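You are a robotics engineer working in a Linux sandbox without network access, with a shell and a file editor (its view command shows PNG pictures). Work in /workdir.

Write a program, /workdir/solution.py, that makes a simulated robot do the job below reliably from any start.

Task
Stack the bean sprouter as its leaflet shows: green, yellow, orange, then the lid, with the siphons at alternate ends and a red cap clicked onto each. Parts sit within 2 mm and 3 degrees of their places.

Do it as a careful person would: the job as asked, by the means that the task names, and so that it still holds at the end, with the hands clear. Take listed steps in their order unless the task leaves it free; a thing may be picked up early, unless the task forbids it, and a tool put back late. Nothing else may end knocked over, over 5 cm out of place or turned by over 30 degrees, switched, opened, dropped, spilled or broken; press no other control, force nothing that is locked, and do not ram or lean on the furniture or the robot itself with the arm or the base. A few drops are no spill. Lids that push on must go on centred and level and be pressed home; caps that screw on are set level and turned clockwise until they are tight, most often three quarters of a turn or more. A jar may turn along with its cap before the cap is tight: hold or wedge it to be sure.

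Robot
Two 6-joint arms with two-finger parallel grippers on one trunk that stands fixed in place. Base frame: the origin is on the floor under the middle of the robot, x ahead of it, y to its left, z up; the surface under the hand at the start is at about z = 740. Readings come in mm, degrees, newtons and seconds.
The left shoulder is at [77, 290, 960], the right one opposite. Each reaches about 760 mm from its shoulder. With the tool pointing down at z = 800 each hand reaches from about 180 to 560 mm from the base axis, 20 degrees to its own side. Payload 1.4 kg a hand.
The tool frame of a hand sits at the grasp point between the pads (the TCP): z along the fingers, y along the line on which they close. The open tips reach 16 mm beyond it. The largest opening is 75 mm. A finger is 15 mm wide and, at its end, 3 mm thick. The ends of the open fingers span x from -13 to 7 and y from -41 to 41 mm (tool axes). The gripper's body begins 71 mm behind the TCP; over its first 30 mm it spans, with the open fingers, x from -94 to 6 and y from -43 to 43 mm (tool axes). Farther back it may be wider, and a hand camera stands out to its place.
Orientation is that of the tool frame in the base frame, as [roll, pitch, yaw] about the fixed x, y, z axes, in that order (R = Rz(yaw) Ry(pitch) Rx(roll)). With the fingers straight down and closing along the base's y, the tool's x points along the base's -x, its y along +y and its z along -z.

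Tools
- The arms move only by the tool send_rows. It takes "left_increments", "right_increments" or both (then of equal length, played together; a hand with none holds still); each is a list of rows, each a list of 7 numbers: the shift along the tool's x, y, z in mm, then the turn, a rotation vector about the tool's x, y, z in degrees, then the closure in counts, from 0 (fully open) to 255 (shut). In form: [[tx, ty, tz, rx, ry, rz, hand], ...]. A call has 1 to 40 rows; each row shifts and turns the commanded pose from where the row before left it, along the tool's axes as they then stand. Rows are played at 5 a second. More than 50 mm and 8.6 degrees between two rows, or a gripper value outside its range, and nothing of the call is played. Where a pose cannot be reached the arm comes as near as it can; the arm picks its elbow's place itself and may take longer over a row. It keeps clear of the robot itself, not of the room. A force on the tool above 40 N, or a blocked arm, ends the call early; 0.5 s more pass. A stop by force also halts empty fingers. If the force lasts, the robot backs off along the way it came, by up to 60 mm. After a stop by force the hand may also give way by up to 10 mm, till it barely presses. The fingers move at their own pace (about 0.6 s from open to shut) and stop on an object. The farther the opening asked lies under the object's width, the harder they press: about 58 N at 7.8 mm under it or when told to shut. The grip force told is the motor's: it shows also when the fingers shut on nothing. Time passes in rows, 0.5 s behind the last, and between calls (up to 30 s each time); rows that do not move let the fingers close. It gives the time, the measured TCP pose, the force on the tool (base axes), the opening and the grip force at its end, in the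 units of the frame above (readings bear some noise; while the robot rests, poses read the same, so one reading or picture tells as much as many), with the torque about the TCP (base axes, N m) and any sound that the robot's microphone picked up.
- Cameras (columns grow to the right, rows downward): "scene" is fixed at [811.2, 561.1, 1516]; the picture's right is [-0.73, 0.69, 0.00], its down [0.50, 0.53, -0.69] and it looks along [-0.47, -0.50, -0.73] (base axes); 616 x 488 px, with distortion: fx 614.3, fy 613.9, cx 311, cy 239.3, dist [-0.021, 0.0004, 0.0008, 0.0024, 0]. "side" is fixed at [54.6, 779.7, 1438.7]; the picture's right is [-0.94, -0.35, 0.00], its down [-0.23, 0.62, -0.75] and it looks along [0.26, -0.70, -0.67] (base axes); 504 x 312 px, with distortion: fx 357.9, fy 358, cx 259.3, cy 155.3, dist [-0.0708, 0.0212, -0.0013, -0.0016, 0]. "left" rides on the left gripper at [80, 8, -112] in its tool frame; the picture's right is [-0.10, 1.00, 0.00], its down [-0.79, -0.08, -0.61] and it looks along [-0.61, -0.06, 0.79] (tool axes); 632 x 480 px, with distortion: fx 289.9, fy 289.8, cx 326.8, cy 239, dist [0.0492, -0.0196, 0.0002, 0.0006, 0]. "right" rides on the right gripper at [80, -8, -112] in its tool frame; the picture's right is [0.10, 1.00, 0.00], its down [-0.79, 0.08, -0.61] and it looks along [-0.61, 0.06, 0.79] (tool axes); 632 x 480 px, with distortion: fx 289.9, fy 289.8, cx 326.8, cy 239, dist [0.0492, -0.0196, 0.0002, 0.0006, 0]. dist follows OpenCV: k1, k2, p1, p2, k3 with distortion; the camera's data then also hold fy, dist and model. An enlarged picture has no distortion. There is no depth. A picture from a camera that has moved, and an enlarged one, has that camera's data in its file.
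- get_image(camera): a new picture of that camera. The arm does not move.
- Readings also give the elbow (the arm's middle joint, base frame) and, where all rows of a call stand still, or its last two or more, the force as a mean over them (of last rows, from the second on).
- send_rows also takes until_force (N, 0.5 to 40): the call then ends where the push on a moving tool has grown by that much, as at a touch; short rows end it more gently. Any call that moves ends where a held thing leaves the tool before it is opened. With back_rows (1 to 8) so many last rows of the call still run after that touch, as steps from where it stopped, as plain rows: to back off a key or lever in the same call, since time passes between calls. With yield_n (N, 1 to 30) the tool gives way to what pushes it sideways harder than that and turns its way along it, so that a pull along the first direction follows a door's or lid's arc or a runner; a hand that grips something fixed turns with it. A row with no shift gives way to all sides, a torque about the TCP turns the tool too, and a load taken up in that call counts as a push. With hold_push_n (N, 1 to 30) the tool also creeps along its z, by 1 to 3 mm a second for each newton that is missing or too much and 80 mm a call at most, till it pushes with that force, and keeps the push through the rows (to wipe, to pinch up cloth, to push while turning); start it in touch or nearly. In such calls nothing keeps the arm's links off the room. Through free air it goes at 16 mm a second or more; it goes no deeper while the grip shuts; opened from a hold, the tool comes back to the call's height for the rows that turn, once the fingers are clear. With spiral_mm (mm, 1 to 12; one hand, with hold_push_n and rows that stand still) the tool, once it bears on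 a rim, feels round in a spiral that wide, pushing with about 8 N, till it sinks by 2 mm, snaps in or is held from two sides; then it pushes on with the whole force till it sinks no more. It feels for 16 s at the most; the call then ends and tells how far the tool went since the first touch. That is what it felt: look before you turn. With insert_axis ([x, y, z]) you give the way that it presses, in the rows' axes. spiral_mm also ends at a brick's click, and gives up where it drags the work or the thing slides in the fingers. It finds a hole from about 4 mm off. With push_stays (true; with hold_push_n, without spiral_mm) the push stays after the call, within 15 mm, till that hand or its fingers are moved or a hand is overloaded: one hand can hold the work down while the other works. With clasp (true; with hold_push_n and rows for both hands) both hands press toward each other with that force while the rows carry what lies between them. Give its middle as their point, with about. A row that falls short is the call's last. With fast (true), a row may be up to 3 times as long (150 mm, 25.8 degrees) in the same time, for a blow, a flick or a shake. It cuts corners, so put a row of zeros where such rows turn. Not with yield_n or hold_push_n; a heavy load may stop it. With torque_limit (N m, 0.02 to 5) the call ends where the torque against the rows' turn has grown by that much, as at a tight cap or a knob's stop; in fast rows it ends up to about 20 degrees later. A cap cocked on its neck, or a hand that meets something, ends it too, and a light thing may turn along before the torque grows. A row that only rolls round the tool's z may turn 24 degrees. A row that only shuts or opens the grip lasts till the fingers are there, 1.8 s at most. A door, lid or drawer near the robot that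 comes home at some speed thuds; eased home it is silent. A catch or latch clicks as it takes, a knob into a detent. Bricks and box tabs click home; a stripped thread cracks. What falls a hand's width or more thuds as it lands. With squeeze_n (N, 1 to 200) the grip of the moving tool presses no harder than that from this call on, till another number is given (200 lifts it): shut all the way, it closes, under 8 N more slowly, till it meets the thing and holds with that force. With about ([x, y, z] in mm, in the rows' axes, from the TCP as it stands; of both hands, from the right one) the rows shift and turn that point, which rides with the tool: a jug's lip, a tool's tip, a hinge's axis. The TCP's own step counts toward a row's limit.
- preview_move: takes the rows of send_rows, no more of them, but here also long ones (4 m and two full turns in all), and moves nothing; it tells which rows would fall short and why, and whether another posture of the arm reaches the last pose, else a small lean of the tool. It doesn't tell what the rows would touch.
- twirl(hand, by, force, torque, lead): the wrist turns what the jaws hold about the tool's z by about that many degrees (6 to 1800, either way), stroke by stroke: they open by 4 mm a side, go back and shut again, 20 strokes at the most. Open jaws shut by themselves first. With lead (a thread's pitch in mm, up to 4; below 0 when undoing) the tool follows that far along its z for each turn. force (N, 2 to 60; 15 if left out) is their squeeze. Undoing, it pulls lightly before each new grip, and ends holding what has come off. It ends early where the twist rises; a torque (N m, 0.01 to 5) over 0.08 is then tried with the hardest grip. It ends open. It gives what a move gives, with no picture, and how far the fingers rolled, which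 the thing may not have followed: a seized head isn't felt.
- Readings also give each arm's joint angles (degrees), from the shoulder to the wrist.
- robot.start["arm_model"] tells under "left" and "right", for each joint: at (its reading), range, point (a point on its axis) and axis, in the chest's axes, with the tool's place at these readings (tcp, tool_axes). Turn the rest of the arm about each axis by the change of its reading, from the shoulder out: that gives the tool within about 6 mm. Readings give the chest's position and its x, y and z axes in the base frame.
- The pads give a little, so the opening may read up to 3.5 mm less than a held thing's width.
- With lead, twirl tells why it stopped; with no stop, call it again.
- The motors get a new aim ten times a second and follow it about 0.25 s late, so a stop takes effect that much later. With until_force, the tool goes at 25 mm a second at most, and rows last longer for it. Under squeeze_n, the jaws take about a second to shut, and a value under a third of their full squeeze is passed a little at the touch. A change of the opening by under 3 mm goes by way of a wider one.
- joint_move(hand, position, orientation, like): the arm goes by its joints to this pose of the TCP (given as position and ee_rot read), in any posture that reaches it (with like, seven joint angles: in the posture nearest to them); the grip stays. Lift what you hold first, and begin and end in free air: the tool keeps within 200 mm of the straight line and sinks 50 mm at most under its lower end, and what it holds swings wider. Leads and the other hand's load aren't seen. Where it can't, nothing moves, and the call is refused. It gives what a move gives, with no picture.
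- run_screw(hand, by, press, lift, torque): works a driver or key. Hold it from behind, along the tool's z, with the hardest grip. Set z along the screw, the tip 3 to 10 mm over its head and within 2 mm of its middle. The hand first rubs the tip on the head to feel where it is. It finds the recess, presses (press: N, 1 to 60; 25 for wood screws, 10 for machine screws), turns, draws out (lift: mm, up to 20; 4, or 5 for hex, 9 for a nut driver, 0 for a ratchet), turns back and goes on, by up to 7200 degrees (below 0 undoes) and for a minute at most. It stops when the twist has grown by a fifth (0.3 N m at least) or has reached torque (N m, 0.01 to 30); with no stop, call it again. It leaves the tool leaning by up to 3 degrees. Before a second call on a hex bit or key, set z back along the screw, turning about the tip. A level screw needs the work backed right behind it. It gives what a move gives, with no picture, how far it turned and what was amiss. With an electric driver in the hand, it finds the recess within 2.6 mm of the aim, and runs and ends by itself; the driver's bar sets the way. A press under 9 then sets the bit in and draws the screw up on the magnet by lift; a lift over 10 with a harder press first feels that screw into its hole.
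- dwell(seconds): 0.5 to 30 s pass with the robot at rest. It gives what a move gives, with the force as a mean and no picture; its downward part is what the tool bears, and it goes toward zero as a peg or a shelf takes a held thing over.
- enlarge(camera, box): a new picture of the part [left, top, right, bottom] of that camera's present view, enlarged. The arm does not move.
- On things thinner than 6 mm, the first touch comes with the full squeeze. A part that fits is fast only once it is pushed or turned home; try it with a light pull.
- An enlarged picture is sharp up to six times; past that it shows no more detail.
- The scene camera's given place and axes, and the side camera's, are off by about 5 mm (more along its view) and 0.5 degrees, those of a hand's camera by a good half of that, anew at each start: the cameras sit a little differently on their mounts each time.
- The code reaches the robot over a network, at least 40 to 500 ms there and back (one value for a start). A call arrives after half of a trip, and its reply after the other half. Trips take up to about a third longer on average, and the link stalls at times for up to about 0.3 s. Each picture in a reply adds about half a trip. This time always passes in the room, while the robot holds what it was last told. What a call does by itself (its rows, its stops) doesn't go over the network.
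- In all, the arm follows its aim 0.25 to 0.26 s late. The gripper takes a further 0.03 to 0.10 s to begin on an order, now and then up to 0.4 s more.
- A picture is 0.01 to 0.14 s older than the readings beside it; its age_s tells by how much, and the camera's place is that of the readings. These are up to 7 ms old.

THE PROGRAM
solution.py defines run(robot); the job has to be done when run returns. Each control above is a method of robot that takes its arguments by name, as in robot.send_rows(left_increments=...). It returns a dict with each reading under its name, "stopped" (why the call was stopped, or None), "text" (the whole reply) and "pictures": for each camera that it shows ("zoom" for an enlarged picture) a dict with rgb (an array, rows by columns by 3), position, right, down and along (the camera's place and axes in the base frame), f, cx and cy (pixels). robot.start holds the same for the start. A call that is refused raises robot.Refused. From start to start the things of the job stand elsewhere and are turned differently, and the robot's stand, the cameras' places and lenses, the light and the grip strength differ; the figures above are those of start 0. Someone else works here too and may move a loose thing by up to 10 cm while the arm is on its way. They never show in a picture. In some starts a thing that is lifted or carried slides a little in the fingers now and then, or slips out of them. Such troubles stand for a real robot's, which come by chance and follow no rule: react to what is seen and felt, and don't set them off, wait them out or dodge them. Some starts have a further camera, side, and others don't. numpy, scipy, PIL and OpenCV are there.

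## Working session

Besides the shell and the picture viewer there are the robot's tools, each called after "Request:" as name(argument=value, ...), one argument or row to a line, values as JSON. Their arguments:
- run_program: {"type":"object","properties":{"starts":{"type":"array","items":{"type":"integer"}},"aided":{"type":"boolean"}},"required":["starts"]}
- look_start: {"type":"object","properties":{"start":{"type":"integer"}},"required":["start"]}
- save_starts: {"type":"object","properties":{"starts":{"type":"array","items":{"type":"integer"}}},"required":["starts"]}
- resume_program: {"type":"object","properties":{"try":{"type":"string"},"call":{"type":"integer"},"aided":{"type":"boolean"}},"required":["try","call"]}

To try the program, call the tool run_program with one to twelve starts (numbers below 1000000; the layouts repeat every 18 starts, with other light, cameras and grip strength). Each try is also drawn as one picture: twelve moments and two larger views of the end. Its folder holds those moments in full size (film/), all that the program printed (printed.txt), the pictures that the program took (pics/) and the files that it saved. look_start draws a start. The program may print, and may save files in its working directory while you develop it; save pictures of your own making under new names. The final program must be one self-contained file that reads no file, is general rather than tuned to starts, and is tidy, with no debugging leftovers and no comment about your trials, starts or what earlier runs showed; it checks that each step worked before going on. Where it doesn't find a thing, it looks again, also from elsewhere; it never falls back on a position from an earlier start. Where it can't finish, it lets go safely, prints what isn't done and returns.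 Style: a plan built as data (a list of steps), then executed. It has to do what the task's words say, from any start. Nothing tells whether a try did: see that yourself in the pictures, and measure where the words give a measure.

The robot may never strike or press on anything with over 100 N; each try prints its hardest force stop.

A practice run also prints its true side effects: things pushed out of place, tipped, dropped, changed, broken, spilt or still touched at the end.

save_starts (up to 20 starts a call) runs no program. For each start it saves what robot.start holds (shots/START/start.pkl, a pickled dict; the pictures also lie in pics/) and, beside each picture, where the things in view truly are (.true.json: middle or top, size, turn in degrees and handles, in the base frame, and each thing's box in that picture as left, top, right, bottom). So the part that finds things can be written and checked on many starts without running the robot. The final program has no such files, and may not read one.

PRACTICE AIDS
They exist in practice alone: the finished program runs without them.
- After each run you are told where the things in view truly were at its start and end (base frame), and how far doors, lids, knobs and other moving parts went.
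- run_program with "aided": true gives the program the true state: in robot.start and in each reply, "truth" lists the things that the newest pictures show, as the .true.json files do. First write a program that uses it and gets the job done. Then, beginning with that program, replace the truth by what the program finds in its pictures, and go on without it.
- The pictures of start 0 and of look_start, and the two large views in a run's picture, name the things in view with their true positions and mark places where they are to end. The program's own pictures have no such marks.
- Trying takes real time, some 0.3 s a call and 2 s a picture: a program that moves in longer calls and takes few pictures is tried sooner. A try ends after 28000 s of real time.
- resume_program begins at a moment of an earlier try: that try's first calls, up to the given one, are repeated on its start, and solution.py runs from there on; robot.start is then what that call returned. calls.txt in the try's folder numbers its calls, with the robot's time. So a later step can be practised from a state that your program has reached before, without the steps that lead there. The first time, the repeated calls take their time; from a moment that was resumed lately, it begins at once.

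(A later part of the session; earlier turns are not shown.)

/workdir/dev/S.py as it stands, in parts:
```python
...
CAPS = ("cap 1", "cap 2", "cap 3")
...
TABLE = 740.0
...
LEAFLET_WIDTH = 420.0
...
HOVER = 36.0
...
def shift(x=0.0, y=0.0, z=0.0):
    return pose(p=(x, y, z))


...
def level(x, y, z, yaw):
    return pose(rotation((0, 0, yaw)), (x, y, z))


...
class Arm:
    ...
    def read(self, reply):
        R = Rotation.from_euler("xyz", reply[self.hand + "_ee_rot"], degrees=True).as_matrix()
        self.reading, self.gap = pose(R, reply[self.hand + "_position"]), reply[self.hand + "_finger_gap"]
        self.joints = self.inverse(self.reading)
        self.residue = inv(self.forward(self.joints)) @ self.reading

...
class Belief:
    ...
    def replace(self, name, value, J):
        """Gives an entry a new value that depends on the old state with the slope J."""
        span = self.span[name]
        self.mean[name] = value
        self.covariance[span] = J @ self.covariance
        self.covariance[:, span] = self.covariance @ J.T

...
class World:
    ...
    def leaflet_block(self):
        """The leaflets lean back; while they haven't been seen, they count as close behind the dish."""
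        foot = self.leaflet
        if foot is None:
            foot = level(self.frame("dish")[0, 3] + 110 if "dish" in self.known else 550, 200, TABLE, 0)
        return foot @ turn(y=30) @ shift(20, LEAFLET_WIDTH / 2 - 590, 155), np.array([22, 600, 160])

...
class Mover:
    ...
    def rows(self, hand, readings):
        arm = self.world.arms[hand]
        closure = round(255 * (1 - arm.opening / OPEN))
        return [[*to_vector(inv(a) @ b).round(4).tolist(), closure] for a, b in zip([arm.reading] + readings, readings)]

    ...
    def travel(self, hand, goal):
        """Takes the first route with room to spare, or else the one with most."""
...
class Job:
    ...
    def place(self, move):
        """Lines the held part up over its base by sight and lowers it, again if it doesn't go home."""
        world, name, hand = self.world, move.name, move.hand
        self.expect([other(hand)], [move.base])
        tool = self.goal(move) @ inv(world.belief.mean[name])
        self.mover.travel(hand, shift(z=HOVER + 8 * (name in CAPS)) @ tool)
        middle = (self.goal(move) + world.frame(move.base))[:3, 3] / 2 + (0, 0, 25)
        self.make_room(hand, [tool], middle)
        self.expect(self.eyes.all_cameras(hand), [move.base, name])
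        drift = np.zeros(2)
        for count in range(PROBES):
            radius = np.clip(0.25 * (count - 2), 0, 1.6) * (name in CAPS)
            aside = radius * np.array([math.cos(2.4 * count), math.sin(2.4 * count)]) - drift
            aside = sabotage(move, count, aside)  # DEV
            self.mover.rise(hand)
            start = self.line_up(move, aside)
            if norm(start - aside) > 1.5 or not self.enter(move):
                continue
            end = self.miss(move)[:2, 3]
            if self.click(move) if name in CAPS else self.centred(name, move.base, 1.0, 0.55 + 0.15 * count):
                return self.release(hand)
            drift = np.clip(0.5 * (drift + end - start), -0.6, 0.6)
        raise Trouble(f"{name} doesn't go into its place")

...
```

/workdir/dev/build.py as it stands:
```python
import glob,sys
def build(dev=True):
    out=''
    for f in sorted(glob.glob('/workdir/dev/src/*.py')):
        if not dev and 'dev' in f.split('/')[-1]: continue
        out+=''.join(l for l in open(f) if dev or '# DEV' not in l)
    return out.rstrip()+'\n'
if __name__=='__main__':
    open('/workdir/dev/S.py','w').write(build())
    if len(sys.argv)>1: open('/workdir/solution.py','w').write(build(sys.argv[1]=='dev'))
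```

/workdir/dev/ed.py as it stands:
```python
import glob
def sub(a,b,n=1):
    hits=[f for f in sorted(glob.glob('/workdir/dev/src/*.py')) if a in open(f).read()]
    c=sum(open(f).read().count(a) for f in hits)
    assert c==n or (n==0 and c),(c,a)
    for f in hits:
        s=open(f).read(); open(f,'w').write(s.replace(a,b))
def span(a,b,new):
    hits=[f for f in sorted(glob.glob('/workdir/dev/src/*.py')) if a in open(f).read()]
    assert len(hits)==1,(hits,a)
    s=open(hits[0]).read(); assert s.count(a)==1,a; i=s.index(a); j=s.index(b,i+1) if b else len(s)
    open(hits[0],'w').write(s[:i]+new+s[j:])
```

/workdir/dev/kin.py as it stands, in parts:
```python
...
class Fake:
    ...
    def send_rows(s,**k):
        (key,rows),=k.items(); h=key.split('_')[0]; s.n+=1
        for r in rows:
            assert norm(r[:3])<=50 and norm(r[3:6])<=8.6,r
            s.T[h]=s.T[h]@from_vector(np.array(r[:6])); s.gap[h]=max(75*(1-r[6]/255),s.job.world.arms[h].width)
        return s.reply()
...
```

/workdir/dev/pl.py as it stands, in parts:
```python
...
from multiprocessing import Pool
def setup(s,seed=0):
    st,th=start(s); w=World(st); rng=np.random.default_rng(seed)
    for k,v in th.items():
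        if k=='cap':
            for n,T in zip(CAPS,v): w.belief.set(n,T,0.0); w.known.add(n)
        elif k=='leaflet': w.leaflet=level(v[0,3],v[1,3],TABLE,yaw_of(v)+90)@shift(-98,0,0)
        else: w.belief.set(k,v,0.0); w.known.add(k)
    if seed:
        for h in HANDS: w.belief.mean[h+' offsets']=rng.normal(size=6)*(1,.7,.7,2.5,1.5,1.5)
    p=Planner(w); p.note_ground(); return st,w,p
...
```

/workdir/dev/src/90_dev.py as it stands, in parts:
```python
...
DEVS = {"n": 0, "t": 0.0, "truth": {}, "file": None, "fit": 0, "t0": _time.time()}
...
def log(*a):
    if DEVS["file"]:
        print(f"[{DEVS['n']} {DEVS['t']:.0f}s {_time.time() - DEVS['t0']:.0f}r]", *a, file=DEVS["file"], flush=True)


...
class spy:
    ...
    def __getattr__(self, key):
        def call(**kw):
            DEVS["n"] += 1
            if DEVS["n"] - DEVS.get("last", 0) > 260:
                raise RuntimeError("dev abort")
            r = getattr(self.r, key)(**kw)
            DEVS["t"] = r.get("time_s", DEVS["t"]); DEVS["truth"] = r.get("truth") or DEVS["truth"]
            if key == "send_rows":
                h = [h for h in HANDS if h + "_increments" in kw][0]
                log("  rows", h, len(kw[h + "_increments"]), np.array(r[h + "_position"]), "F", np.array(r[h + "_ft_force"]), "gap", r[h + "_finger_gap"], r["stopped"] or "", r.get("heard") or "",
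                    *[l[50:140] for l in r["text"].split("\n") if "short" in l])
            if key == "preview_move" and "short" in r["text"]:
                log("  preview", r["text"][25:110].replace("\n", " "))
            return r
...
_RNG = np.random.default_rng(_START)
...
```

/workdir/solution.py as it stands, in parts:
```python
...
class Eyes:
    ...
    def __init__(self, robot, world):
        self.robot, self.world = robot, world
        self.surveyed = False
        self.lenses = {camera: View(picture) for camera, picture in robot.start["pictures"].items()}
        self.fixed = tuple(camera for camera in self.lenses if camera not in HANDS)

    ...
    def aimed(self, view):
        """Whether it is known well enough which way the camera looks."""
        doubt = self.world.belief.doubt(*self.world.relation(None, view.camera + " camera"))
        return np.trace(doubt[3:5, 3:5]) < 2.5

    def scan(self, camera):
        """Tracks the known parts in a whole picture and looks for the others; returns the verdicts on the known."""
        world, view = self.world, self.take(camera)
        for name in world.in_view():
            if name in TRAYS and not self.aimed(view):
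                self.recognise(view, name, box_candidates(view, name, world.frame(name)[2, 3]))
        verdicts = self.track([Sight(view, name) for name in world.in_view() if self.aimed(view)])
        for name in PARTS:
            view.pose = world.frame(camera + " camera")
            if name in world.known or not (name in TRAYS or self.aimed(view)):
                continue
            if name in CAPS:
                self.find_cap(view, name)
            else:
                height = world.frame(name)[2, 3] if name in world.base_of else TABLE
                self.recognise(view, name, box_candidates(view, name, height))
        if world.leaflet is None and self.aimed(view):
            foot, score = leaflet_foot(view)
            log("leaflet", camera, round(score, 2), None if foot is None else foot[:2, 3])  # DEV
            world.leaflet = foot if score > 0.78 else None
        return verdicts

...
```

```bash
cd /workdir/dev; python3 - <<'EOF'
from ed import *
s=open('pl.py').read()
if 'EXTRA' not in s:
    s=s.replace("    if seed:\n","    if s in EXTRA: x,y,a=EXTRA[s]; w.leaflet=level(x,y,TABLE,a+90)@shift(-98,0,0)\n    if seed:\n",1).replace("def setup","EXTRA={7:(777,44,-89),1:(695,-36,-96),2:(805,164,-78),6:(775,-13,-89),14:(751,188,-83)}\ndef setup")
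    open('pl.py','w').write(s)
EOF
python3 pl.py 0 > /tmp/a.txt; python3 - <<'EOF'
from ed import *
sub('shift(20, LEAFLET_WIDTH / 2 - 590, 155), np.array([22, 600, 160])','shift(20, 0, 155), np.array([22, 1000, 160])')
EOF
python3 build.py; python3 pl.py 0 > /tmp/b.txt; diff <(sed 's/ [0-9]*s$//' /tmp/a.txt) <(sed 's/ [0-9]*s$//' /tmp/b.txt); cat /tmp/b.txt | cut -c1-90
```

```text
1c1
< 0/0: gL0.7 cL1.5 yR1.1 cL1.4 oL2.1 cR2.3 lL1.8
---
> 0/0: gL0.7 cL1.5 yR1.1 cL1.4 oL2.3 cR2.3 lL1.8
0/0: gL0.7 cL1.5 yR1.1 cL1.4 oL2.3 cR2.3 lL1.8 2s
1/0: gL1.1 cR2.9 yR1.1 cR2.0 oL2.2 cR3.1 lR1.6 2s
2/0: gL1.4 cL2.3 yR4.8 cL4.3 oL2.9 cL2.8 lL4.4 1s
3/0: gL0.6 cL1.6 yL1.4 cL1.4 oL2.3 cL2.2 lL1.8 2s
4/0: gL0.7 cL1.6 yR2.5 cL1.7 oL1.0 cL2.5 lL2.8 2s
5/0: gL1.0 cL3.2 yL1.7 cL1.4 oL1.5 cL2.0 lL1.3 2s
6/0: gL1.1 cL1.8 yR3.8 cL4.3 oL5.0> oL1.6 cL3.0 lL4.9 7s
7/0: gL2.3 cR1.6 yR1.2 cR3.0 oL3.5 cR2.5 lR2.6 1s
8/0: gL0.7 cL1.4 yL1.2 cL1.4 oL0.7 cL1.6 lL1.8 2s
9/0: gL0.6 cL1.3 yL0.9 cL1.6 oL1.0 cL3.3 lL1.0 2s
10/0: gL0.7 cL2.1 yR1.2 cL2.7 oL1.5 cL1.7 lL1.8 2s
11/0: gL0.9 cL2.4 yL5.2 cL2.2 oL6.2> oL1.0 cL3.1 lL2.9 7s
12/0: gL0.7 cL6.0 yL1.5 cL3.4 oL2.5 cL2.6 lL3.2 1s
13/0: gL0.6 cL1.5 yL5.7 cL1.7 oL2.8 cL1.6 lL1.2 2s
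14/0: gL0.7 cL1.5 yR1.9 cL1.6 oL1.0 cL1.6 lL1.8 2s
15/0: gL0.7 cL1.6 yR2.2 cL2.5 oL1.1 cL1.9 lR2.7 2s
16/0: gL0.6 cL5.0 yL1.0 cL1.9 oL0.8 cL3.7 lL0.9 2s
17/0: gL0.7 cR1.6 yR1.8 cR3.2 oL1.1 cR6.4 lR1.7 2s
```

```bash
cd /workdir/dev; python3 - <<'EOF'
from ed import *
sub('shift(20, 0, 155), np.array([22, 1000, 160])','shift(20, LEAFLET_WIDTH / 2 - 590, 155), np.array([22, 600, 160])')
sub('''        if world.leaflet is None and self.aimed(view):
''','''        if (world.leaflet is None or not self.surveyed) and self.aimed(view):
''')
sub('''            world.leaflet = foot if score > 0.78 else None
''','''            if score > self.leaflet_score:
                world.leaflet, self.leaflet_score = foot, score
''')
sub('''        self.surveyed = False
''','''        self.surveyed = False
        self.leaflet_score = 0.73
''')
EOF
grep -n "topple" -r src | head; ls ../runs/024_start13; grep -n -B3 -A22 "def topple" ../runs/024_start13/solution.py | head -60
```

```text
calls.txt
film
film.png
fits
log.txt
pics
printed.txt
solution.py
```

```bash
cd /workdir/dev; python3 - <<'EOF'
from ed import *
sub('''        self.mover.travel(hand, shift(z=HOVER + 8 * (name in CAPS)) @ tool)
''','''        fumble(move)  # DEV
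        self.mover.travel(hand, shift(z=HOVER + 8 * (name in CAPS)) @ tool)
''')
sub('''            r = getattr(self.r, key)(**kw)
''','''            if key == "send_rows" and DEVS.get("drop"):
                (k, rows), = kw.items()
                n = max(int(len(rows) * DEVS.pop("drop")), 1)
                self.r.send_rows(**{k: rows[:n]}); self.r.send_rows(**{k: [[0] * 6 + [150]] * 2})
                log("FUMBLE", n, len(rows)); kw = {k: [[0] * 6 + [255]] * 2}; DEVS["last"] = DEVS["n"]
            r = getattr(self.r, key)(**kw)
''')
open('src/90_dev.py','a').write('''

def fumble(move):
    if 2000 <= _START < 4000 and move.name not in DEVS and (move.name in CAPS) == (_START < 3000):
        DEVS[move.name] = 1
        DEVS["drop"] = _RNG.uniform(0.25, 0.8)
''')
EOF
python3 build.py dev
```

```text
(no output)
```

Request:
run_program(
  starts=[2000,2001,2004,2009,3006,3011,3015,3018],
  aided=true,
)

```text
start 2000: the program ran to its end; ended at 755 s after 652 calls; force stops 0; side effects: none; picture: runs/031_start2000/film.png
truly, at the start (base frame, mm): sprouter drip dish middle [550.0, 111.0, 763.0], turned 176.0 degrees; green seed tray middle [401.0, 333.0, 762.0], turned 97.0 degrees; yellow seed tray middle [622.0, -164.0, 762.0], turned -5.0 degrees; orange seed tray middle [565.0, 273.0, 762.0], turned 82.0 degrees; sprouter lid middle [446.0, -177.0, 756.0], turned -91.0 degrees; siphon cap middle [434.0, 47.0, 750.0], turned 173.0 degrees; siphon cap middle [351.0, 177.0, 750.0], turned 21.0 degrees; siphon cap middle [462.0, -6.0, 750.0], turned -63.0 degrees; cone disc middle [364.0, -375.0, 771.0], turned -90.0 degrees; cone disc middle [454.0, -375.0, 771.0], turned -90.0 degrees; red sealing ring middle [554.0, -370.0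, 761.0], turned -90.0 degrees; cone disc middle [364.0, -470.0, 771.0], turned -90.0 degrees; cone disc middle [454.0, -470.0, 771.0], turned -90.0 degrees; drying board middle [464.0, -470.0, 760.0], turned -90.0 degrees
truly, at the end (base frame, mm): sprouter drip dish middle [552.0, 106.0, 763.0], turned 172.0 degrees; green seed tray middle [551.0, 106.0, 800.0], turned 172.0 degrees; yellow seed tray middle [552.0, 106.0, 836.0], turned -8.0 degrees; orange seed tray middle [552.0, 107.0, 872.0], turned 172.0 degrees; sprouter lid middle [552.0, 107.0, 902.0], turned 172.0 degrees; siphon cap middle [509.0, 112.0, 801.0], turned 89.0 degrees; siphon cap middle [510.0, 113.0, 873.0], turned -10.0 degrees; siphon cap middle [593.0, 100.0, 837.0], turned -69.0 degrees; sprouter leaflet middle [805.0, 164.0, 873.0], turned -78.0 degrees; cone disc middle [454.0, -375.0, 771.0], turned -90.0 degrees; cone disc middle [364.0, -375.0, 771.0], turned -90.0 degrees; red sealing ring middle [554.0, -370.0, 761.0], turned -90.0 degrees
cap onto green: cap 2 has left the fingers
cap onto yellow: cap 3 has left the fingers
cap onto orange: cap 1 has left the fingers
The sprouter is stacked.

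start 2001: the program ran to its end; ended at 564 s after 503 calls; force stops 0; side effects: none; picture: runs/031_start2001/film.png
truly, at the start (base frame, mm): sprouter drip dish middle [431.0, 76.0, 763.0], turned 92.0 degrees; green seed tray middle [273.0, 393.0, 762.0], turned 43.0 degrees; yellow seed tray middle [443.0, -117.0, 762.0], turned 73.0 degrees; orange seed tray middle [520.0, 419.0, 762.0], turned -157.0 degrees; sprouter lid middle [296.0, -115.0, 756.0], turned -89.0 degrees; siphon cap middle [272.0, 204.0, 750.0], turned 0.0 degrees; siphon cap middle [241.0, 164.0, 750.0], turned -29.0 degrees; siphon cap middle [304.0, 18.0, 750.0], turned 106.0 degrees; cone disc middle [264.0, -325.0, 771.0], turned -90.0 degrees; cone disc middle [354.0, -325.0, 771.0], turned -90.0 degrees; red sealing ring middle [454.0, -320.0, 761.0], turned -90.0 degrees; cone disc middle [264.0, -420.0, 771.0], turned -90.0 degrees; cone disc middle [354.0, -420.0, 771.0], turned -90.0 degrees; drying board middle [364.0, -420.0, 760.0], turned -90.0 degrees; drum hood middle [454.0, -420.0, 777.0], turned -90.0 degrees; sprouter leaflet middle [671.0, 80.0, 873.0], turned -85.0 degrees
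truly, at the end (base frame, mm): sprouter drip dish middle [431.0, 76.0, 763.0], turned 92.0 degrees; green seed tray middle [431.0, 76.0, 800.0], turned -89.0 degrees; yellow seed tray middle [431.0, 76.0, 836.0], turned 92.0 degrees; orange seed tray middle [432.0, 77.0, 872.0], turned -88.0 degrees; sprouter lid middle [431.0, 77.0, 902.0], turned -88.0 degrees; siphon cap middle [433.0, 35.0, 873.0], turned -135.0 degrees; siphon cap middle [430.0, 118.0, 837.0], turned -77.0 degrees; siphon cap middle [432.0, 34.0, 801.0], turned 29.0 degrees; sprouter leaflet middle [671.0, 80.0, 873.0], turned -85.0 degrees; cone disc middle [354.0, -325.0, 771.0], turned -90.0 degrees; red sealing ring middle [454.0, -320.0, 761.0], turned -90.0 degrees; cone disc middle [264.0, -325.0, 771.0], turned -90.0 degrees; drum hood middle [454.0, -420.0, 777.0], turned -90.0 degrees
cap onto green: cap 1 has left the fingers
cap onto yellow: cap 2 has left the fingers
cap onto orange: cap 3 has left the fingers
The sprouter is stacked.

start 2004: the program ran to its end; ended at 745 s after 574 calls; force stops 0; side effects: none; picture: runs/031_start2004/film.png
truly, at the start (base frame, mm): sprouter drip dish middle [533.0, 99.0, 763.0], turned -159.0 degrees; green seed tray middle [382.0, 299.0, 762.0], turned 79.0 degrees; yellow seed tray middle [572.0, -232.0, 762.0], turned 26.0 degrees; orange seed tray middle [608.0, 293.0, 762.0], turned -17.0 degrees; sprouter lid middle [383.0, -233.0, 756.0], turned 82.0 degrees; siphon cap middle [416.0, 17.0, 750.0], turned -111.0 degrees; siphon cap middle [459.0, -64.0, 750.0], turned 95.0 degrees; siphon cap middle [506.0, -59.0, 750.0], turned -46.0 degrees; cone disc middle [364.0, -425.0, 771.0], turned -90.0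 degrees; cone disc middle [454.0, -425.0, 771.0], turned -90.0 degrees; cone disc middle [364.0, -520.0, 771.0], turned -90.0 degrees; red sealing ring middle [554.0, -420.0, 761.0], turned -90.0 degrees; cone disc middle [454.0, -520.0, 771.0], turned -90.0 degrees
truly, at the end (base frame, mm): sprouter drip dish middle [533.0, 100.0, 763.0], turned -159.0 degrees; green seed tray middle [534.0, 100.0, 800.0], turned 21.0 degrees; yellow seed tray middle [534.0, 100.0, 836.0], turned -159.0 degrees; orange seed tray middle [534.0, 100.0, 872.0], turned 21.0 degrees; sprouter lid middle [383.0, -233.0, 756.0], turned 82.0 degrees; siphon cap middle [495.0, 85.0, 837.0], turned -100.0 degrees; siphon cap middle [561.0, 70.0, 870.0], turned 156.0 degrees; siphon cap middle [573.0, 115.0, 801.0], turned -77.0 degrees; sprouter leaflet middle [775.0, -13.0, 873.0], turned -89.0 degrees
cap onto green: cap 1 has left the fingers
cap onto green: cap 3 has left the fingers
cap onto orange: cap 2 has left the fingers
cap onto orange: no grasp brings cap 2 nearer to its place
cap onto orange: no grasp brings cap 2 nearer to its place
cap onto orange: no grasp brings cap 2 nearer to its place
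cap onto orange: no grasp brings cap 2 nearer to its place
cap onto orange: no grasp brings cap 2 nearer to its place
cap onto orange: no grasp brings cap 2 nearer to its place
cap onto orange: no grasp brings cap 2 nearer to its place
cap onto orange: no grasp brings cap 2 nearer to its place
cap onto orange: no grasp brings cap 2 nearer to its place
cap onto orange: no grasp brings cap 2 nearer to its place
cap onto orange: no grasp brings cap 2 nearer to its place
cap onto orange: no grasp brings cap 2 nearer to its place
cap onto orange: no grasp brings cap 2 nearer to its place
Giving up: too many attempts
Not done: cap onto orange
Not done: lid onto orange

start 2009: the program ran to its end; ended at 681 s after 644 calls; force stops 0; side effects: none; picture: runs/031_start2009/film.png
truly, at the start (base frame, mm): sprouter drip dish middle [549.0, 212.0, 763.0], turned 63.0 degrees; green seed tray middle [419.0, 474.0, 762.0], turned 15.0 degrees; yellow seed tray middle [614.0, -81.0, 762.0], turned -161.0 degrees; orange seed tray middle [661.0, 430.0, 762.0], turned -179.0 degrees; sprouter lid middle [423.0, -85.0, 756.0], turned -118.0 degrees; siphon cap middle [395.0, 243.0, 750.0], turned 94.0 degrees; siphon cap middle [469.0, 70.0, 750.0], turned -60.0 degrees; siphon cap middle [430.0, 164.0, 750.0], turned -159.0 degrees; cone disc middle [414.0, -275.0, 771.0], turned -90.0 degrees; cone disc middle [504.0, -275.0, 771.0], turned -90.0 degrees; cone disc middle [414.0, -370.0, 771.0], turned -90.0 degrees; cone disc middle [504.0, -370.0, 771.0], turned -90.0 degrees; red sealing ring middle [604.0, -270.0, 761.0], turned -90.0 degrees
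truly, at the end (base frame, mm): sprouter drip dish middle [549.0, 212.0, 763.0], turned 63.0 degrees; green seed tray middle [549.0, 212.0, 800.0], turned -117.0 degrees; yellow seed tray middle [549.0, 212.0, 836.0], turned 63.0 degrees; orange seed tray middle [548.0, 212.0, 872.0], turned -117.0 degrees; sprouter lid middle [548.0, 212.0, 902.0], turned -117.0 degrees; siphon cap middle [529.0, 174.0, 873.0], turned 94.0 degrees; siphon cap middle [567.0, 250.0, 837.0], turned -43.0 degrees; siphon cap middle [530.0, 175.0, 801.0], turned -126.0 degrees; sprouter leaflet middle [826.0, 117.0, 873.0], turned -92.0 degrees; cone disc middle [504.0, -275.0, 771.0], turned -90.0 degrees
green onto dish: green not seen where expected
cap onto green: cap 1 has left the fingers
cap onto yellow: cap 2 has left the fingers
cap onto orange: cap 3 has left the fingers
The sprouter is stacked.

start 3006: the program ran to its end; ended at 695 s after 733 calls; force stops 0; side effects: sp yellow was dropped, not set down; sp lid was dropped, not set down; picture: runs/031_start3006/film.png
truly, at the start (base frame, mm): sprouter drip dish middle [411.0, 45.0, 763.0], turned 89.0 degrees; green seed tray middle [313.0, 353.0, 762.0], turned 70.0 degrees; yellow seed tray middle [489.0, -167.0, 762.0], turned 111.0 degrees; orange seed tray middle [542.0, 310.0, 762.0], turned -121.0 degrees; sprouter lid middle [301.0, -153.0, 756.0], turned 134.0 degrees; siphon cap middle [316.0, 200.0, 750.0], turned -49.0 degrees; siphon cap middle [267.0, 156.0, 750.0], turned 11.0 degrees; siphon cap middle [253.0, 107.0, 750.0], turned 77.0 degrees; cone disc middle [264.0, -375.0, 771.0], turned -90.0 degrees; cone disc middle [354.0, -375.0, 771.0], turned -90.0 degrees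; red sealing ring middle [454.0, -370.0, 761.0], turned -90.0 degrees; cone disc middle [264.0, -470.0, 771.0], turned -90.0 degrees; cone disc middle [354.0, -470.0, 771.0], turned -90.0 degrees; sprouter leaflet middle [689.0, -31.0, 873.0], turned -91.0 degrees; drying board middle [364.0, -470.0, 760.0], turned -90.0 degrees; drum hood middle [454.0, -470.0, 777.0], turned -90.0 degrees
truly, at the end (base frame, mm): sprouter drip dish middle [412.0, 46.0, 763.0], turned 89.0 degrees; green seed tray middle [411.0, 45.0, 800.0], turned -91.0 degrees; yellow seed tray middle [412.0, 45.0, 836.0], turned 89.0 degrees; orange seed tray middle [412.0, 45.0, 872.0], turned -91.0 degrees; sprouter lid middle [412.0, 45.0, 902.0], turned 89.0 degrees; siphon cap middle [412.0, 3.0, 873.0], turned -35.0 degrees; sprouter leaflet middle [691.0, -31.0, 873.0], turned -91.0 degrees; cone disc middle [354.0, -375.0, 771.0], turned -90.0 degrees; cone disc middle [264.0, -375.0, 771.0], turned -90.0 degrees; red sealing ring middle [454.0, -370.0, 761.0], turned -90.0 degrees
green onto dish: green has left the fingers
yellow onto green: yellow has left the fingers
orange onto yellow: orange has left the fingers
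lid onto orange: lid has left the fingers
The sprouter is stacked.

start 3011: the program crashed; ended at 150 s after 298 calls; force stops 0; side effects: none; picture: runs/031_start3011/film.png
truly, at the start (base frame, mm): sprouter drip dish middle [455.0, 159.0, 763.0], turned 113.0 degrees; green seed tray middle [262.0, 373.0, 762.0], turned -100.0 degrees; yellow seed tray middle [488.0, -62.0, 762.0], turned 106.0 degrees; orange seed tray middle [471.0, 413.0, 762.0], turned -140.0 degrees; sprouter lid middle [282.0, -13.0, 756.0], turned 70.0 degrees; siphon cap middle [348.0, 219.0, 750.0], turned 166.0 degrees; siphon cap middle [246.0, 223.0, 750.0], turned -88.0 degrees; siphon cap middle [282.0, 111.0, 750.0], turned 22.0 degrees; cone disc middle [264.0, -275.0, 771.0], turned -90.0 degrees; cone disc middle [354.0, -275.0, 771.0], turned -90.0 degrees; red sealing ring middle [454.0, -270.0, 761.0], turned -90.0 degrees; cone disc middle [264.0, -370.0, 771.0], turned -90.0 degrees; sprouter leaflet middle [683.0, 240.0, 873.0], turned -91.0 degrees; cone disc middle [354.0, -370.0, 771.0], turned -90.0 degrees; drying board middle [364.0, -370.0, 760.0], turned -90.0 degrees; drum hood middle [454.0, -370.0, 777.0], turned -90.0 degrees
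truly, at the end (base frame, mm): sprouter drip dish middle [455.0, 159.0, 763.0], turned 113.0 degrees; green seed tray middle [408.0, 254.0, 793.0], turned -86.0 degrees; yellow seed tray middle [488.0, -62.0, 762.0], turned 106.0 degrees; orange seed tray middle [470.0, 422.0, 762.0], turned -143.0 degrees; sprouter lid middle [282.0, -13.0, 756.0], turned 70.0 degrees; siphon cap middle [348.0, 219.0, 750.0], turned 166.0 degrees; siphon cap middle [246.0, 223.0, 750.0], turned -88.0 degrees; siphon cap middle [282.0, 111.0, 750.0], turned 22.0 degrees; sprouter leaflet middle [683.0, 240.0, 873.0], turned -91.0 degrees; cone disc middle [354.0, -275.0, 771.0], turned -90.0 degrees; cone disc middle [264.0, -275.0, 771.0], turned -90.0 degrees; red sealing ring middle [454.0, -270.0, 761.0], turned -90.0 degrees; cone disc middle [354.0, -370.0, 771.0], turned -90.0 degrees; cone disc middle [264.0, -370.0, 771.0], turned -90.0 degrees; drying board middle [364.0, -370.0, 760.0], turned -90.0 degrees; drum hood middle [454.0, -370.0, 777.0], turned -90.0 degrees
green onto dish: green has left the fingers
Traceback (most recent call last):
  File "solution.py", line 1935, in run
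    job.perform(remaining[0])
    ~~~~~~~~~~~^^^^^^^^^^^^^^
  File "solution.py", line 1878, in perform
    self.assemble(step)
    ~~~~~~~~~~~~~^^^^^^
  File "solution.py", line 1899, in assemble
    self.attempt(step, names)
    ~~~~~~~~~~~~^^^^^^^^^^^^^
  File "solution.py", line 1855, in attempt
    self.require(names)
    ~~~~~~~~~~~~^^^^^^^
  File "solution.py", line 1596, in require
    self.search(lambda: world.known.issuperset(names), world.frame(missing[0])[:3, 3])
    ~~~~~~~~~~~^^^^^^^^^^^^^^^^^^^^^^^^^^^^^^^^^^^^^^^^^^^^^^^^^^^^^^^^^^^^^^^^^^^^^^^
  File "solution.py", line 1582, in search
    self.mover.watch(hands[0], point)
    ~~~~~~~~~~~~~~~~^^^^^^^^^^^^^^^^^
  File "solution.py", line 1398, in watch
    return None if i == 0 else self.travel(hand, poses[i])
                               ~~~~~~~~~~~^^^^^^^^^^^^^^^^
  File "solution.py", line 1340, in travel
    if least > most + 2.5 and self.playable(hand, poses):
                              ~~~~~~~~~~~~~^^^^^^^^^^^^^
  File "solution.py", line 1359, in playable
    reply = self.robot.preview_move(**{hand + "_increments": rows})
  File "solution.py", line 1977, in call
    raise RuntimeError("dev abort")
RuntimeError: dev abort

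start 3015: the program ran to its end; ended at 960 s after 712 calls; force stops 1, the hardest at 42 N; side effects: none; picture: runs/031_start3015/film.png
truly, at the start (base frame, mm): sprouter drip dish middle [410.0, 157.0, 763.0], turned -43.0 degrees; green seed tray middle [325.0, 363.0, 762.0], turned 102.0 degrees; yellow seed tray middle [448.0, -45.0, 762.0], turned -95.0 degrees; orange seed tray middle [495.0, 403.0, 762.0], turned 89.0 degrees; sprouter lid middle [300.0, -81.0, 756.0], turned 96.0 degrees; siphon cap middle [209.0, 350.0, 750.0], turned 172.0 degrees; siphon cap middle [281.0, 218.0, 750.0], turned 142.0 degrees; siphon cap middle [240.0, 151.0, 750.0], turned 91.0 degrees; cone disc middle [264.0, -275.0, 771.0], turned -90.0 degrees; cone disc middle [354.0, -275.0, 771.0], turned -90.0 degrees; red sealing ring middle [454.0, -270.0, 761.0], turned -90.0 degrees; cone disc middle [264.0, -370.0, 771.0], turned -90.0 degrees; cone disc middle [354.0, -370.0, 771.0], turned -90.0 degrees; drying board middle [364.0, -370.0, 760.0], turned -90.0 degrees; sprouter leaflet middle [687.0, 169.0, 873.0], turned -91.0 degrees; drum hood middle [454.0, -370.0, 777.0], turned -90.0 degrees
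truly, at the end (base frame, mm): sprouter drip dish middle [410.0, 157.0, 763.0], turned -43.0 degrees; green seed tray middle [409.0, 157.0, 800.0], turned 136.0 degrees; yellow seed tray middle [410.0, 157.0, 836.0], turned -44.0 degrees; orange seed tray middle [523.0, 315.0, 762.0], turned 107.0 degrees; sprouter lid middle [300.0, -81.0, 756.0], turned 96.0 degrees; siphon cap middle [209.0, 350.0, 750.0], turned 172.0 degrees; siphon cap middle [441.0, 129.0, 837.0], turned -137.0 degrees; sprouter leaflet middle [698.0, 166.0, 873.0], turned -93.0 degrees; cone disc middle [354.0, -275.0, 771.0], turned -90.0 degrees; cone disc middle [264.0, -275.0, 771.0], turned -90.0 degrees; red sealing ring middle [454.0, -270.0, 761.0], turned -90.0 degrees; cone disc middle [354.0, -370.0, 771.0], turned -90.0 degrees; cone disc middle [264.0, -370.0, 771.0], turned -90.0 degrees; drying board middle [364.0, -370.0, 760.0], turned -90.0 degrees; drum hood middle [454.0, -370.0, 777.0], turned -90.0 degrees
green onto dish: green has left the fingers
yellow onto green: yellow has left the fingers
cap onto yellow: cap 1 has left the fingers
cap onto yellow: cap 1 has left the fingers
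orange onto yellow: orange has left the fingers
orange onto yellow: the fingers met something on their way to orange
orange onto yellow: the fingers met something on their way to orange
orange onto yellow: the fingers met something on their way to orange
orange onto yellow: the fingers met something on their way to orange
orange onto yellow: the fingers met something on their way to orange
orange onto yellow: the fingers met something on their way to orange
orange onto yellow: the fingers met something on their way to orange
orange onto yellow: the fingers met something on their way to orange
orange onto yellow: the fingers met something on their way to orange
orange onto yellow: the fingers met something on their way to orange
orange onto yellow: the fingers met something on their way to orange
orange onto yellow: the left hand was stopped: stopped in row 6 (left hand): the force on the tool passed its limit at 42 N (the readings are from after the stop); the commanded pose is now the measured one
orange onto yellow: the fingers met something on their way to orange
Giving up: too many attempts
Not done: orange onto yellow
Not done: cap onto orange
Not done: lid onto orange

start 3018: the program ran to its end; ended at 413 s after 288 calls; force stops 0; side effects: none; picture: runs/031_start3018/film.png
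truly, at the start (base frame, mm): sprouter drip dish middle [515.0, 236.0, 763.0], turned -93.0 degrees; green seed tray middle [323.0, 369.0, 762.0], turned 48.0 degrees; yellow seed tray middle [535.0, -12.0, 762.0], turned 83.0 degrees; orange seed tray middle [515.0, 413.0, 762.0], turned 98.0 degrees; sprouter lid middle [350.0, -135.0, 756.0], turned 117.0 degrees; siphon cap middle [417.0, 247.0, 750.0], turned -96.0 degrees; siphon cap middle [529.0, 128.0, 750.0], turned -67.0 degrees; siphon cap middle [286.0, 122.0, 750.0], turned 157.0 degrees; cone disc middle [314.0, -325.0, 771.0], turned -90.0 degrees; cone disc middle [404.0, -325.0, 771.0], turned -90.0 degrees; red sealing ring middle [504.0, -320.0, 761.0], turned -90.0 degrees; sprouter leaflet middle [748.0, 178.0, 873.0], turned -83.0 degrees; cone disc middle [314.0, -420.0, 771.0], turned -90.0 degrees; cone disc middle [404.0, -420.0, 771.0], turned -90.0 degrees
truly, at the end (base frame, mm): sprouter drip dish middle [515.0, 235.0, 763.0], turned -93.0 degrees; green seed tray middle [384.0, 355.0, 784.0], turned -24.0 degrees; yellow seed tray middle [535.0, -12.0, 762.0], turned 83.0 degrees; orange seed tray middle [516.0, 413.0, 762.0], turned 98.0 degrees; sprouter lid middle [350.0, -135.0, 756.0], turned 117.0 degrees; siphon cap middle [417.0, 247.0, 750.0], turned -96.0 degrees; siphon cap middle [529.0, 128.0, 750.0], turned -67.0 degrees; siphon cap middle [286.0, 122.0, 750.0], turned 157.0 degrees; red sealing ring middle [504.0, -320.0, 761.0], turned -90.0 degrees; cone disc middle [404.0, -325.0, 771.0], turned -90.0 degrees; cone disc middle [404.0, -420.0, 771.0], turned -90.0 degrees; drying board middle [414.0, -420.0, 760.0], turned -90.0 degrees; cone disc middle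 [314.0, -325.0, 771.0], turned -90.0 degrees; sprouter leaflet middle [748.0, 178.0, 873.0], turned -83.0 degrees; separator leaflet middle [703.0, -450.0, 873.0], turned -90.0 degrees; cone disc middle [314.0, -420.0, 771.0], turned -90.0 degrees
green onto dish: green has left the fingers
green onto dish: can't find green
green onto dish: can't find green
Giving up: too many attempts
Not done: green onto dish
Not done: cap onto green
Not done: yellow onto green
Not done: cap onto yellow
Not done: orange onto yellow
Not done: cap onto orange
Not done: lid onto orange
```

```bash
cd /workdir; wc -l dev/src/*.py; cat dev/src/00_head.py dev/src/10_geometry.py
```

```text
    74 dev/src/00_head.py
    91 dev/src/10_geometry.py
   349 dev/src/20_vision.py
   175 dev/src/30_arm.py
   232 dev/src/40_belief.py
   288 dev/src/50_eyes.py
   192 dev/src/60_motion.py
   158 dev/src/70_planner.py
   385 dev/src/80_job.py
   113 dev/src/90_dev.py
  2057 total
"""Stacks the bean sprouter: three trays with their siphon caps, then the lid.

Lengths are in mm and angles in degrees; poses are 4 x 4 matrices.  A part's
frame lies in the middle of its underside, with x toward the siphon.
"""
import copy
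import itertools
import math
from collections import namedtuple

import cv2
import numpy as np
from numpy.linalg import norm
from scipy import ndimage
from scipy.spatial.distance import cdist
from scipy.spatial.transform import Rotation

HANDS = ("left", "right")
TRAYS = ("green", "yellow", "orange")
CAPS = ("cap 1", "cap 2", "cap 3")
PARTS = TRAYS + ("dish", "lid") + CAPS

TABLE = 740.0
HALF = np.array([75.0, 55.0])
WALL = 3.0
ROUNDING = 0.25
LID_GLOW = (0.45, 0.72)
FOOT = 8.0
FOOT_INSET = 5.2
DISH_FOOT = 2.5
TOP = {"green": 44.0, "yellow": 44.0, "orange": 44.0, "dish": 46.0, "lid": 11.0, "cap": 21.0}
FLOOR = {"green": 11.0, "yellow": 11.0, "orange": 11.0, "dish": 8.0, "lid": 11.0}
HANDLE = np.array([25.0, 7.5, 32.0])
SIPHON = np.array([42.0, 0.0, 26.0])
SIPHON_PROFILE = ((3.95, 11.0), (3.95, 25.2), (3.2, 26.0))
CAP_RADIUS = 8.0
CAP_PROFILE = ((8.0, 0.0), (8.0, 18.5), (6.0, 21.0))
LEAFLET_WIDTH = 420.0
CELL = 4.0

WRIST_MOTOR = 80.0
OPEN = 75.0
WIDE = 22.0
LOOSE = 12.0
FINGER_OUTLINE = ((-38.7, 0, -30), (-7.9, 0, 16), (5.8, 0, 16), (5.8, 2.8, 16), (5.8, 7.5, -10.6), (5.8, 21.5, -44))
CAP_SEAT = 12.0
ENTRY = {"cap": SIPHON[2] - CAP_SEAT, **{kind: FOOT for kind in TRAYS + ("lid",)}}
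HOVER = 36.0
PROBES = 14
ATTEMPTS = 14

Step = namedtuple("Step", "part base")
PLAN = [
    Step("green", "dish"),
    Step("cap", "green"),
    Step("yellow", "green"),
    Step("cap", "yellow"),
    Step("orange", "yellow"),
    Step("cap", "orange"),
    Step("lid", "orange"),
]


class Trouble(Exception):
    """Something went otherwise than planned."""


def kind_of(name):
    return name.split()[0]


def other(hand):
    return HANDS[hand == "left"]


# ---------------------------------------------------------------- geometry

def pose(R=np.eye(3), p=(0, 0, 0)):
    T = np.eye(4)
    T[:3, :3], T[:3, 3] = R, p
    return T


def shift(x=0.0, y=0.0, z=0.0):
    return pose(p=(x, y, z))


def rotation(vector):
    return cv2.Rodrigues(np.radians(np.asarray(vector, float)))[0]


def rotvec(T):
    return Rotation.from_matrix(T[:3, :3]).as_rotvec(degrees=True)


def turn(x=0.0, y=0.0, z=0.0):
    return pose(rotation((x, y, z)))


def inv(T):
    return pose(T[:3, :3].T, -T[:3, :3].T @ T[:3, 3])


def apply(T, points):
    return np.asarray(points, float) @ T[:3, :3].T + T[:3, 3]


def from_vector(v):
    return pose(rotation(v[3:]), v[:3])


def to_vector(T):
    return np.concatenate([T[:3, 3], rotvec(T)])


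def level(x, y, z, yaw):
    return pose(rotation((0, 0, yaw)), (x, y, z))


def yaw_of(T):
    return math.degrees(math.atan2(T[1, 0], T[0, 0]))


def tilt_of(T):
    return math.degrees(math.acos(np.clip(T[2, 2], -1, 1)))


def wrap(angle, period=360.0):
    return (angle + period / 2) % period - period / 2


def unit(v):
    return v / (norm(v, axis=-1, keepdims=True) + 1e-12)


def adjoint(T):
    """Carries a small motion (mm, degrees) from the frame T to its parent."""
    A = np.zeros((6, 6))
    A[:3, :3] = A[3:, 3:] = T[:3, :3]
    A[:3, 3:] = np.radians(np.cross(T[:3, 3], T[:3, :3].T).T)
    return A


def spread(*sigmas):
    return np.diag(np.square(np.array(sigmas, float)))


def between(A, B, s):
    return pose(A[:3, :3] @ rotation(s * rotvec(inv(A) @ B)), (1 - s) * A[:3, 3] + s * B[:3, 3])


def hand_pose(position, yaw=0.0, lean=0.0):
    """Fingers down; the camera faces along yaw and the tips lean that way."""
    return level(*position, yaw) @ turn(y=180 - lean)


def ramp(value, low, high):
    return np.clip((value - low) / (high - low), 0, 1)


def straight(A, B, step):
    """Poses after A up to B, at most step mm and a few degrees apart."""
    count = math.ceil(max(norm(B[:3, 3] - A[:3, 3]) / step, norm(rotvec(inv(A) @ B)) / 5) - 1e-3)
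    return [between(A, B, (i + 1) / count) for i in range(count)]
```

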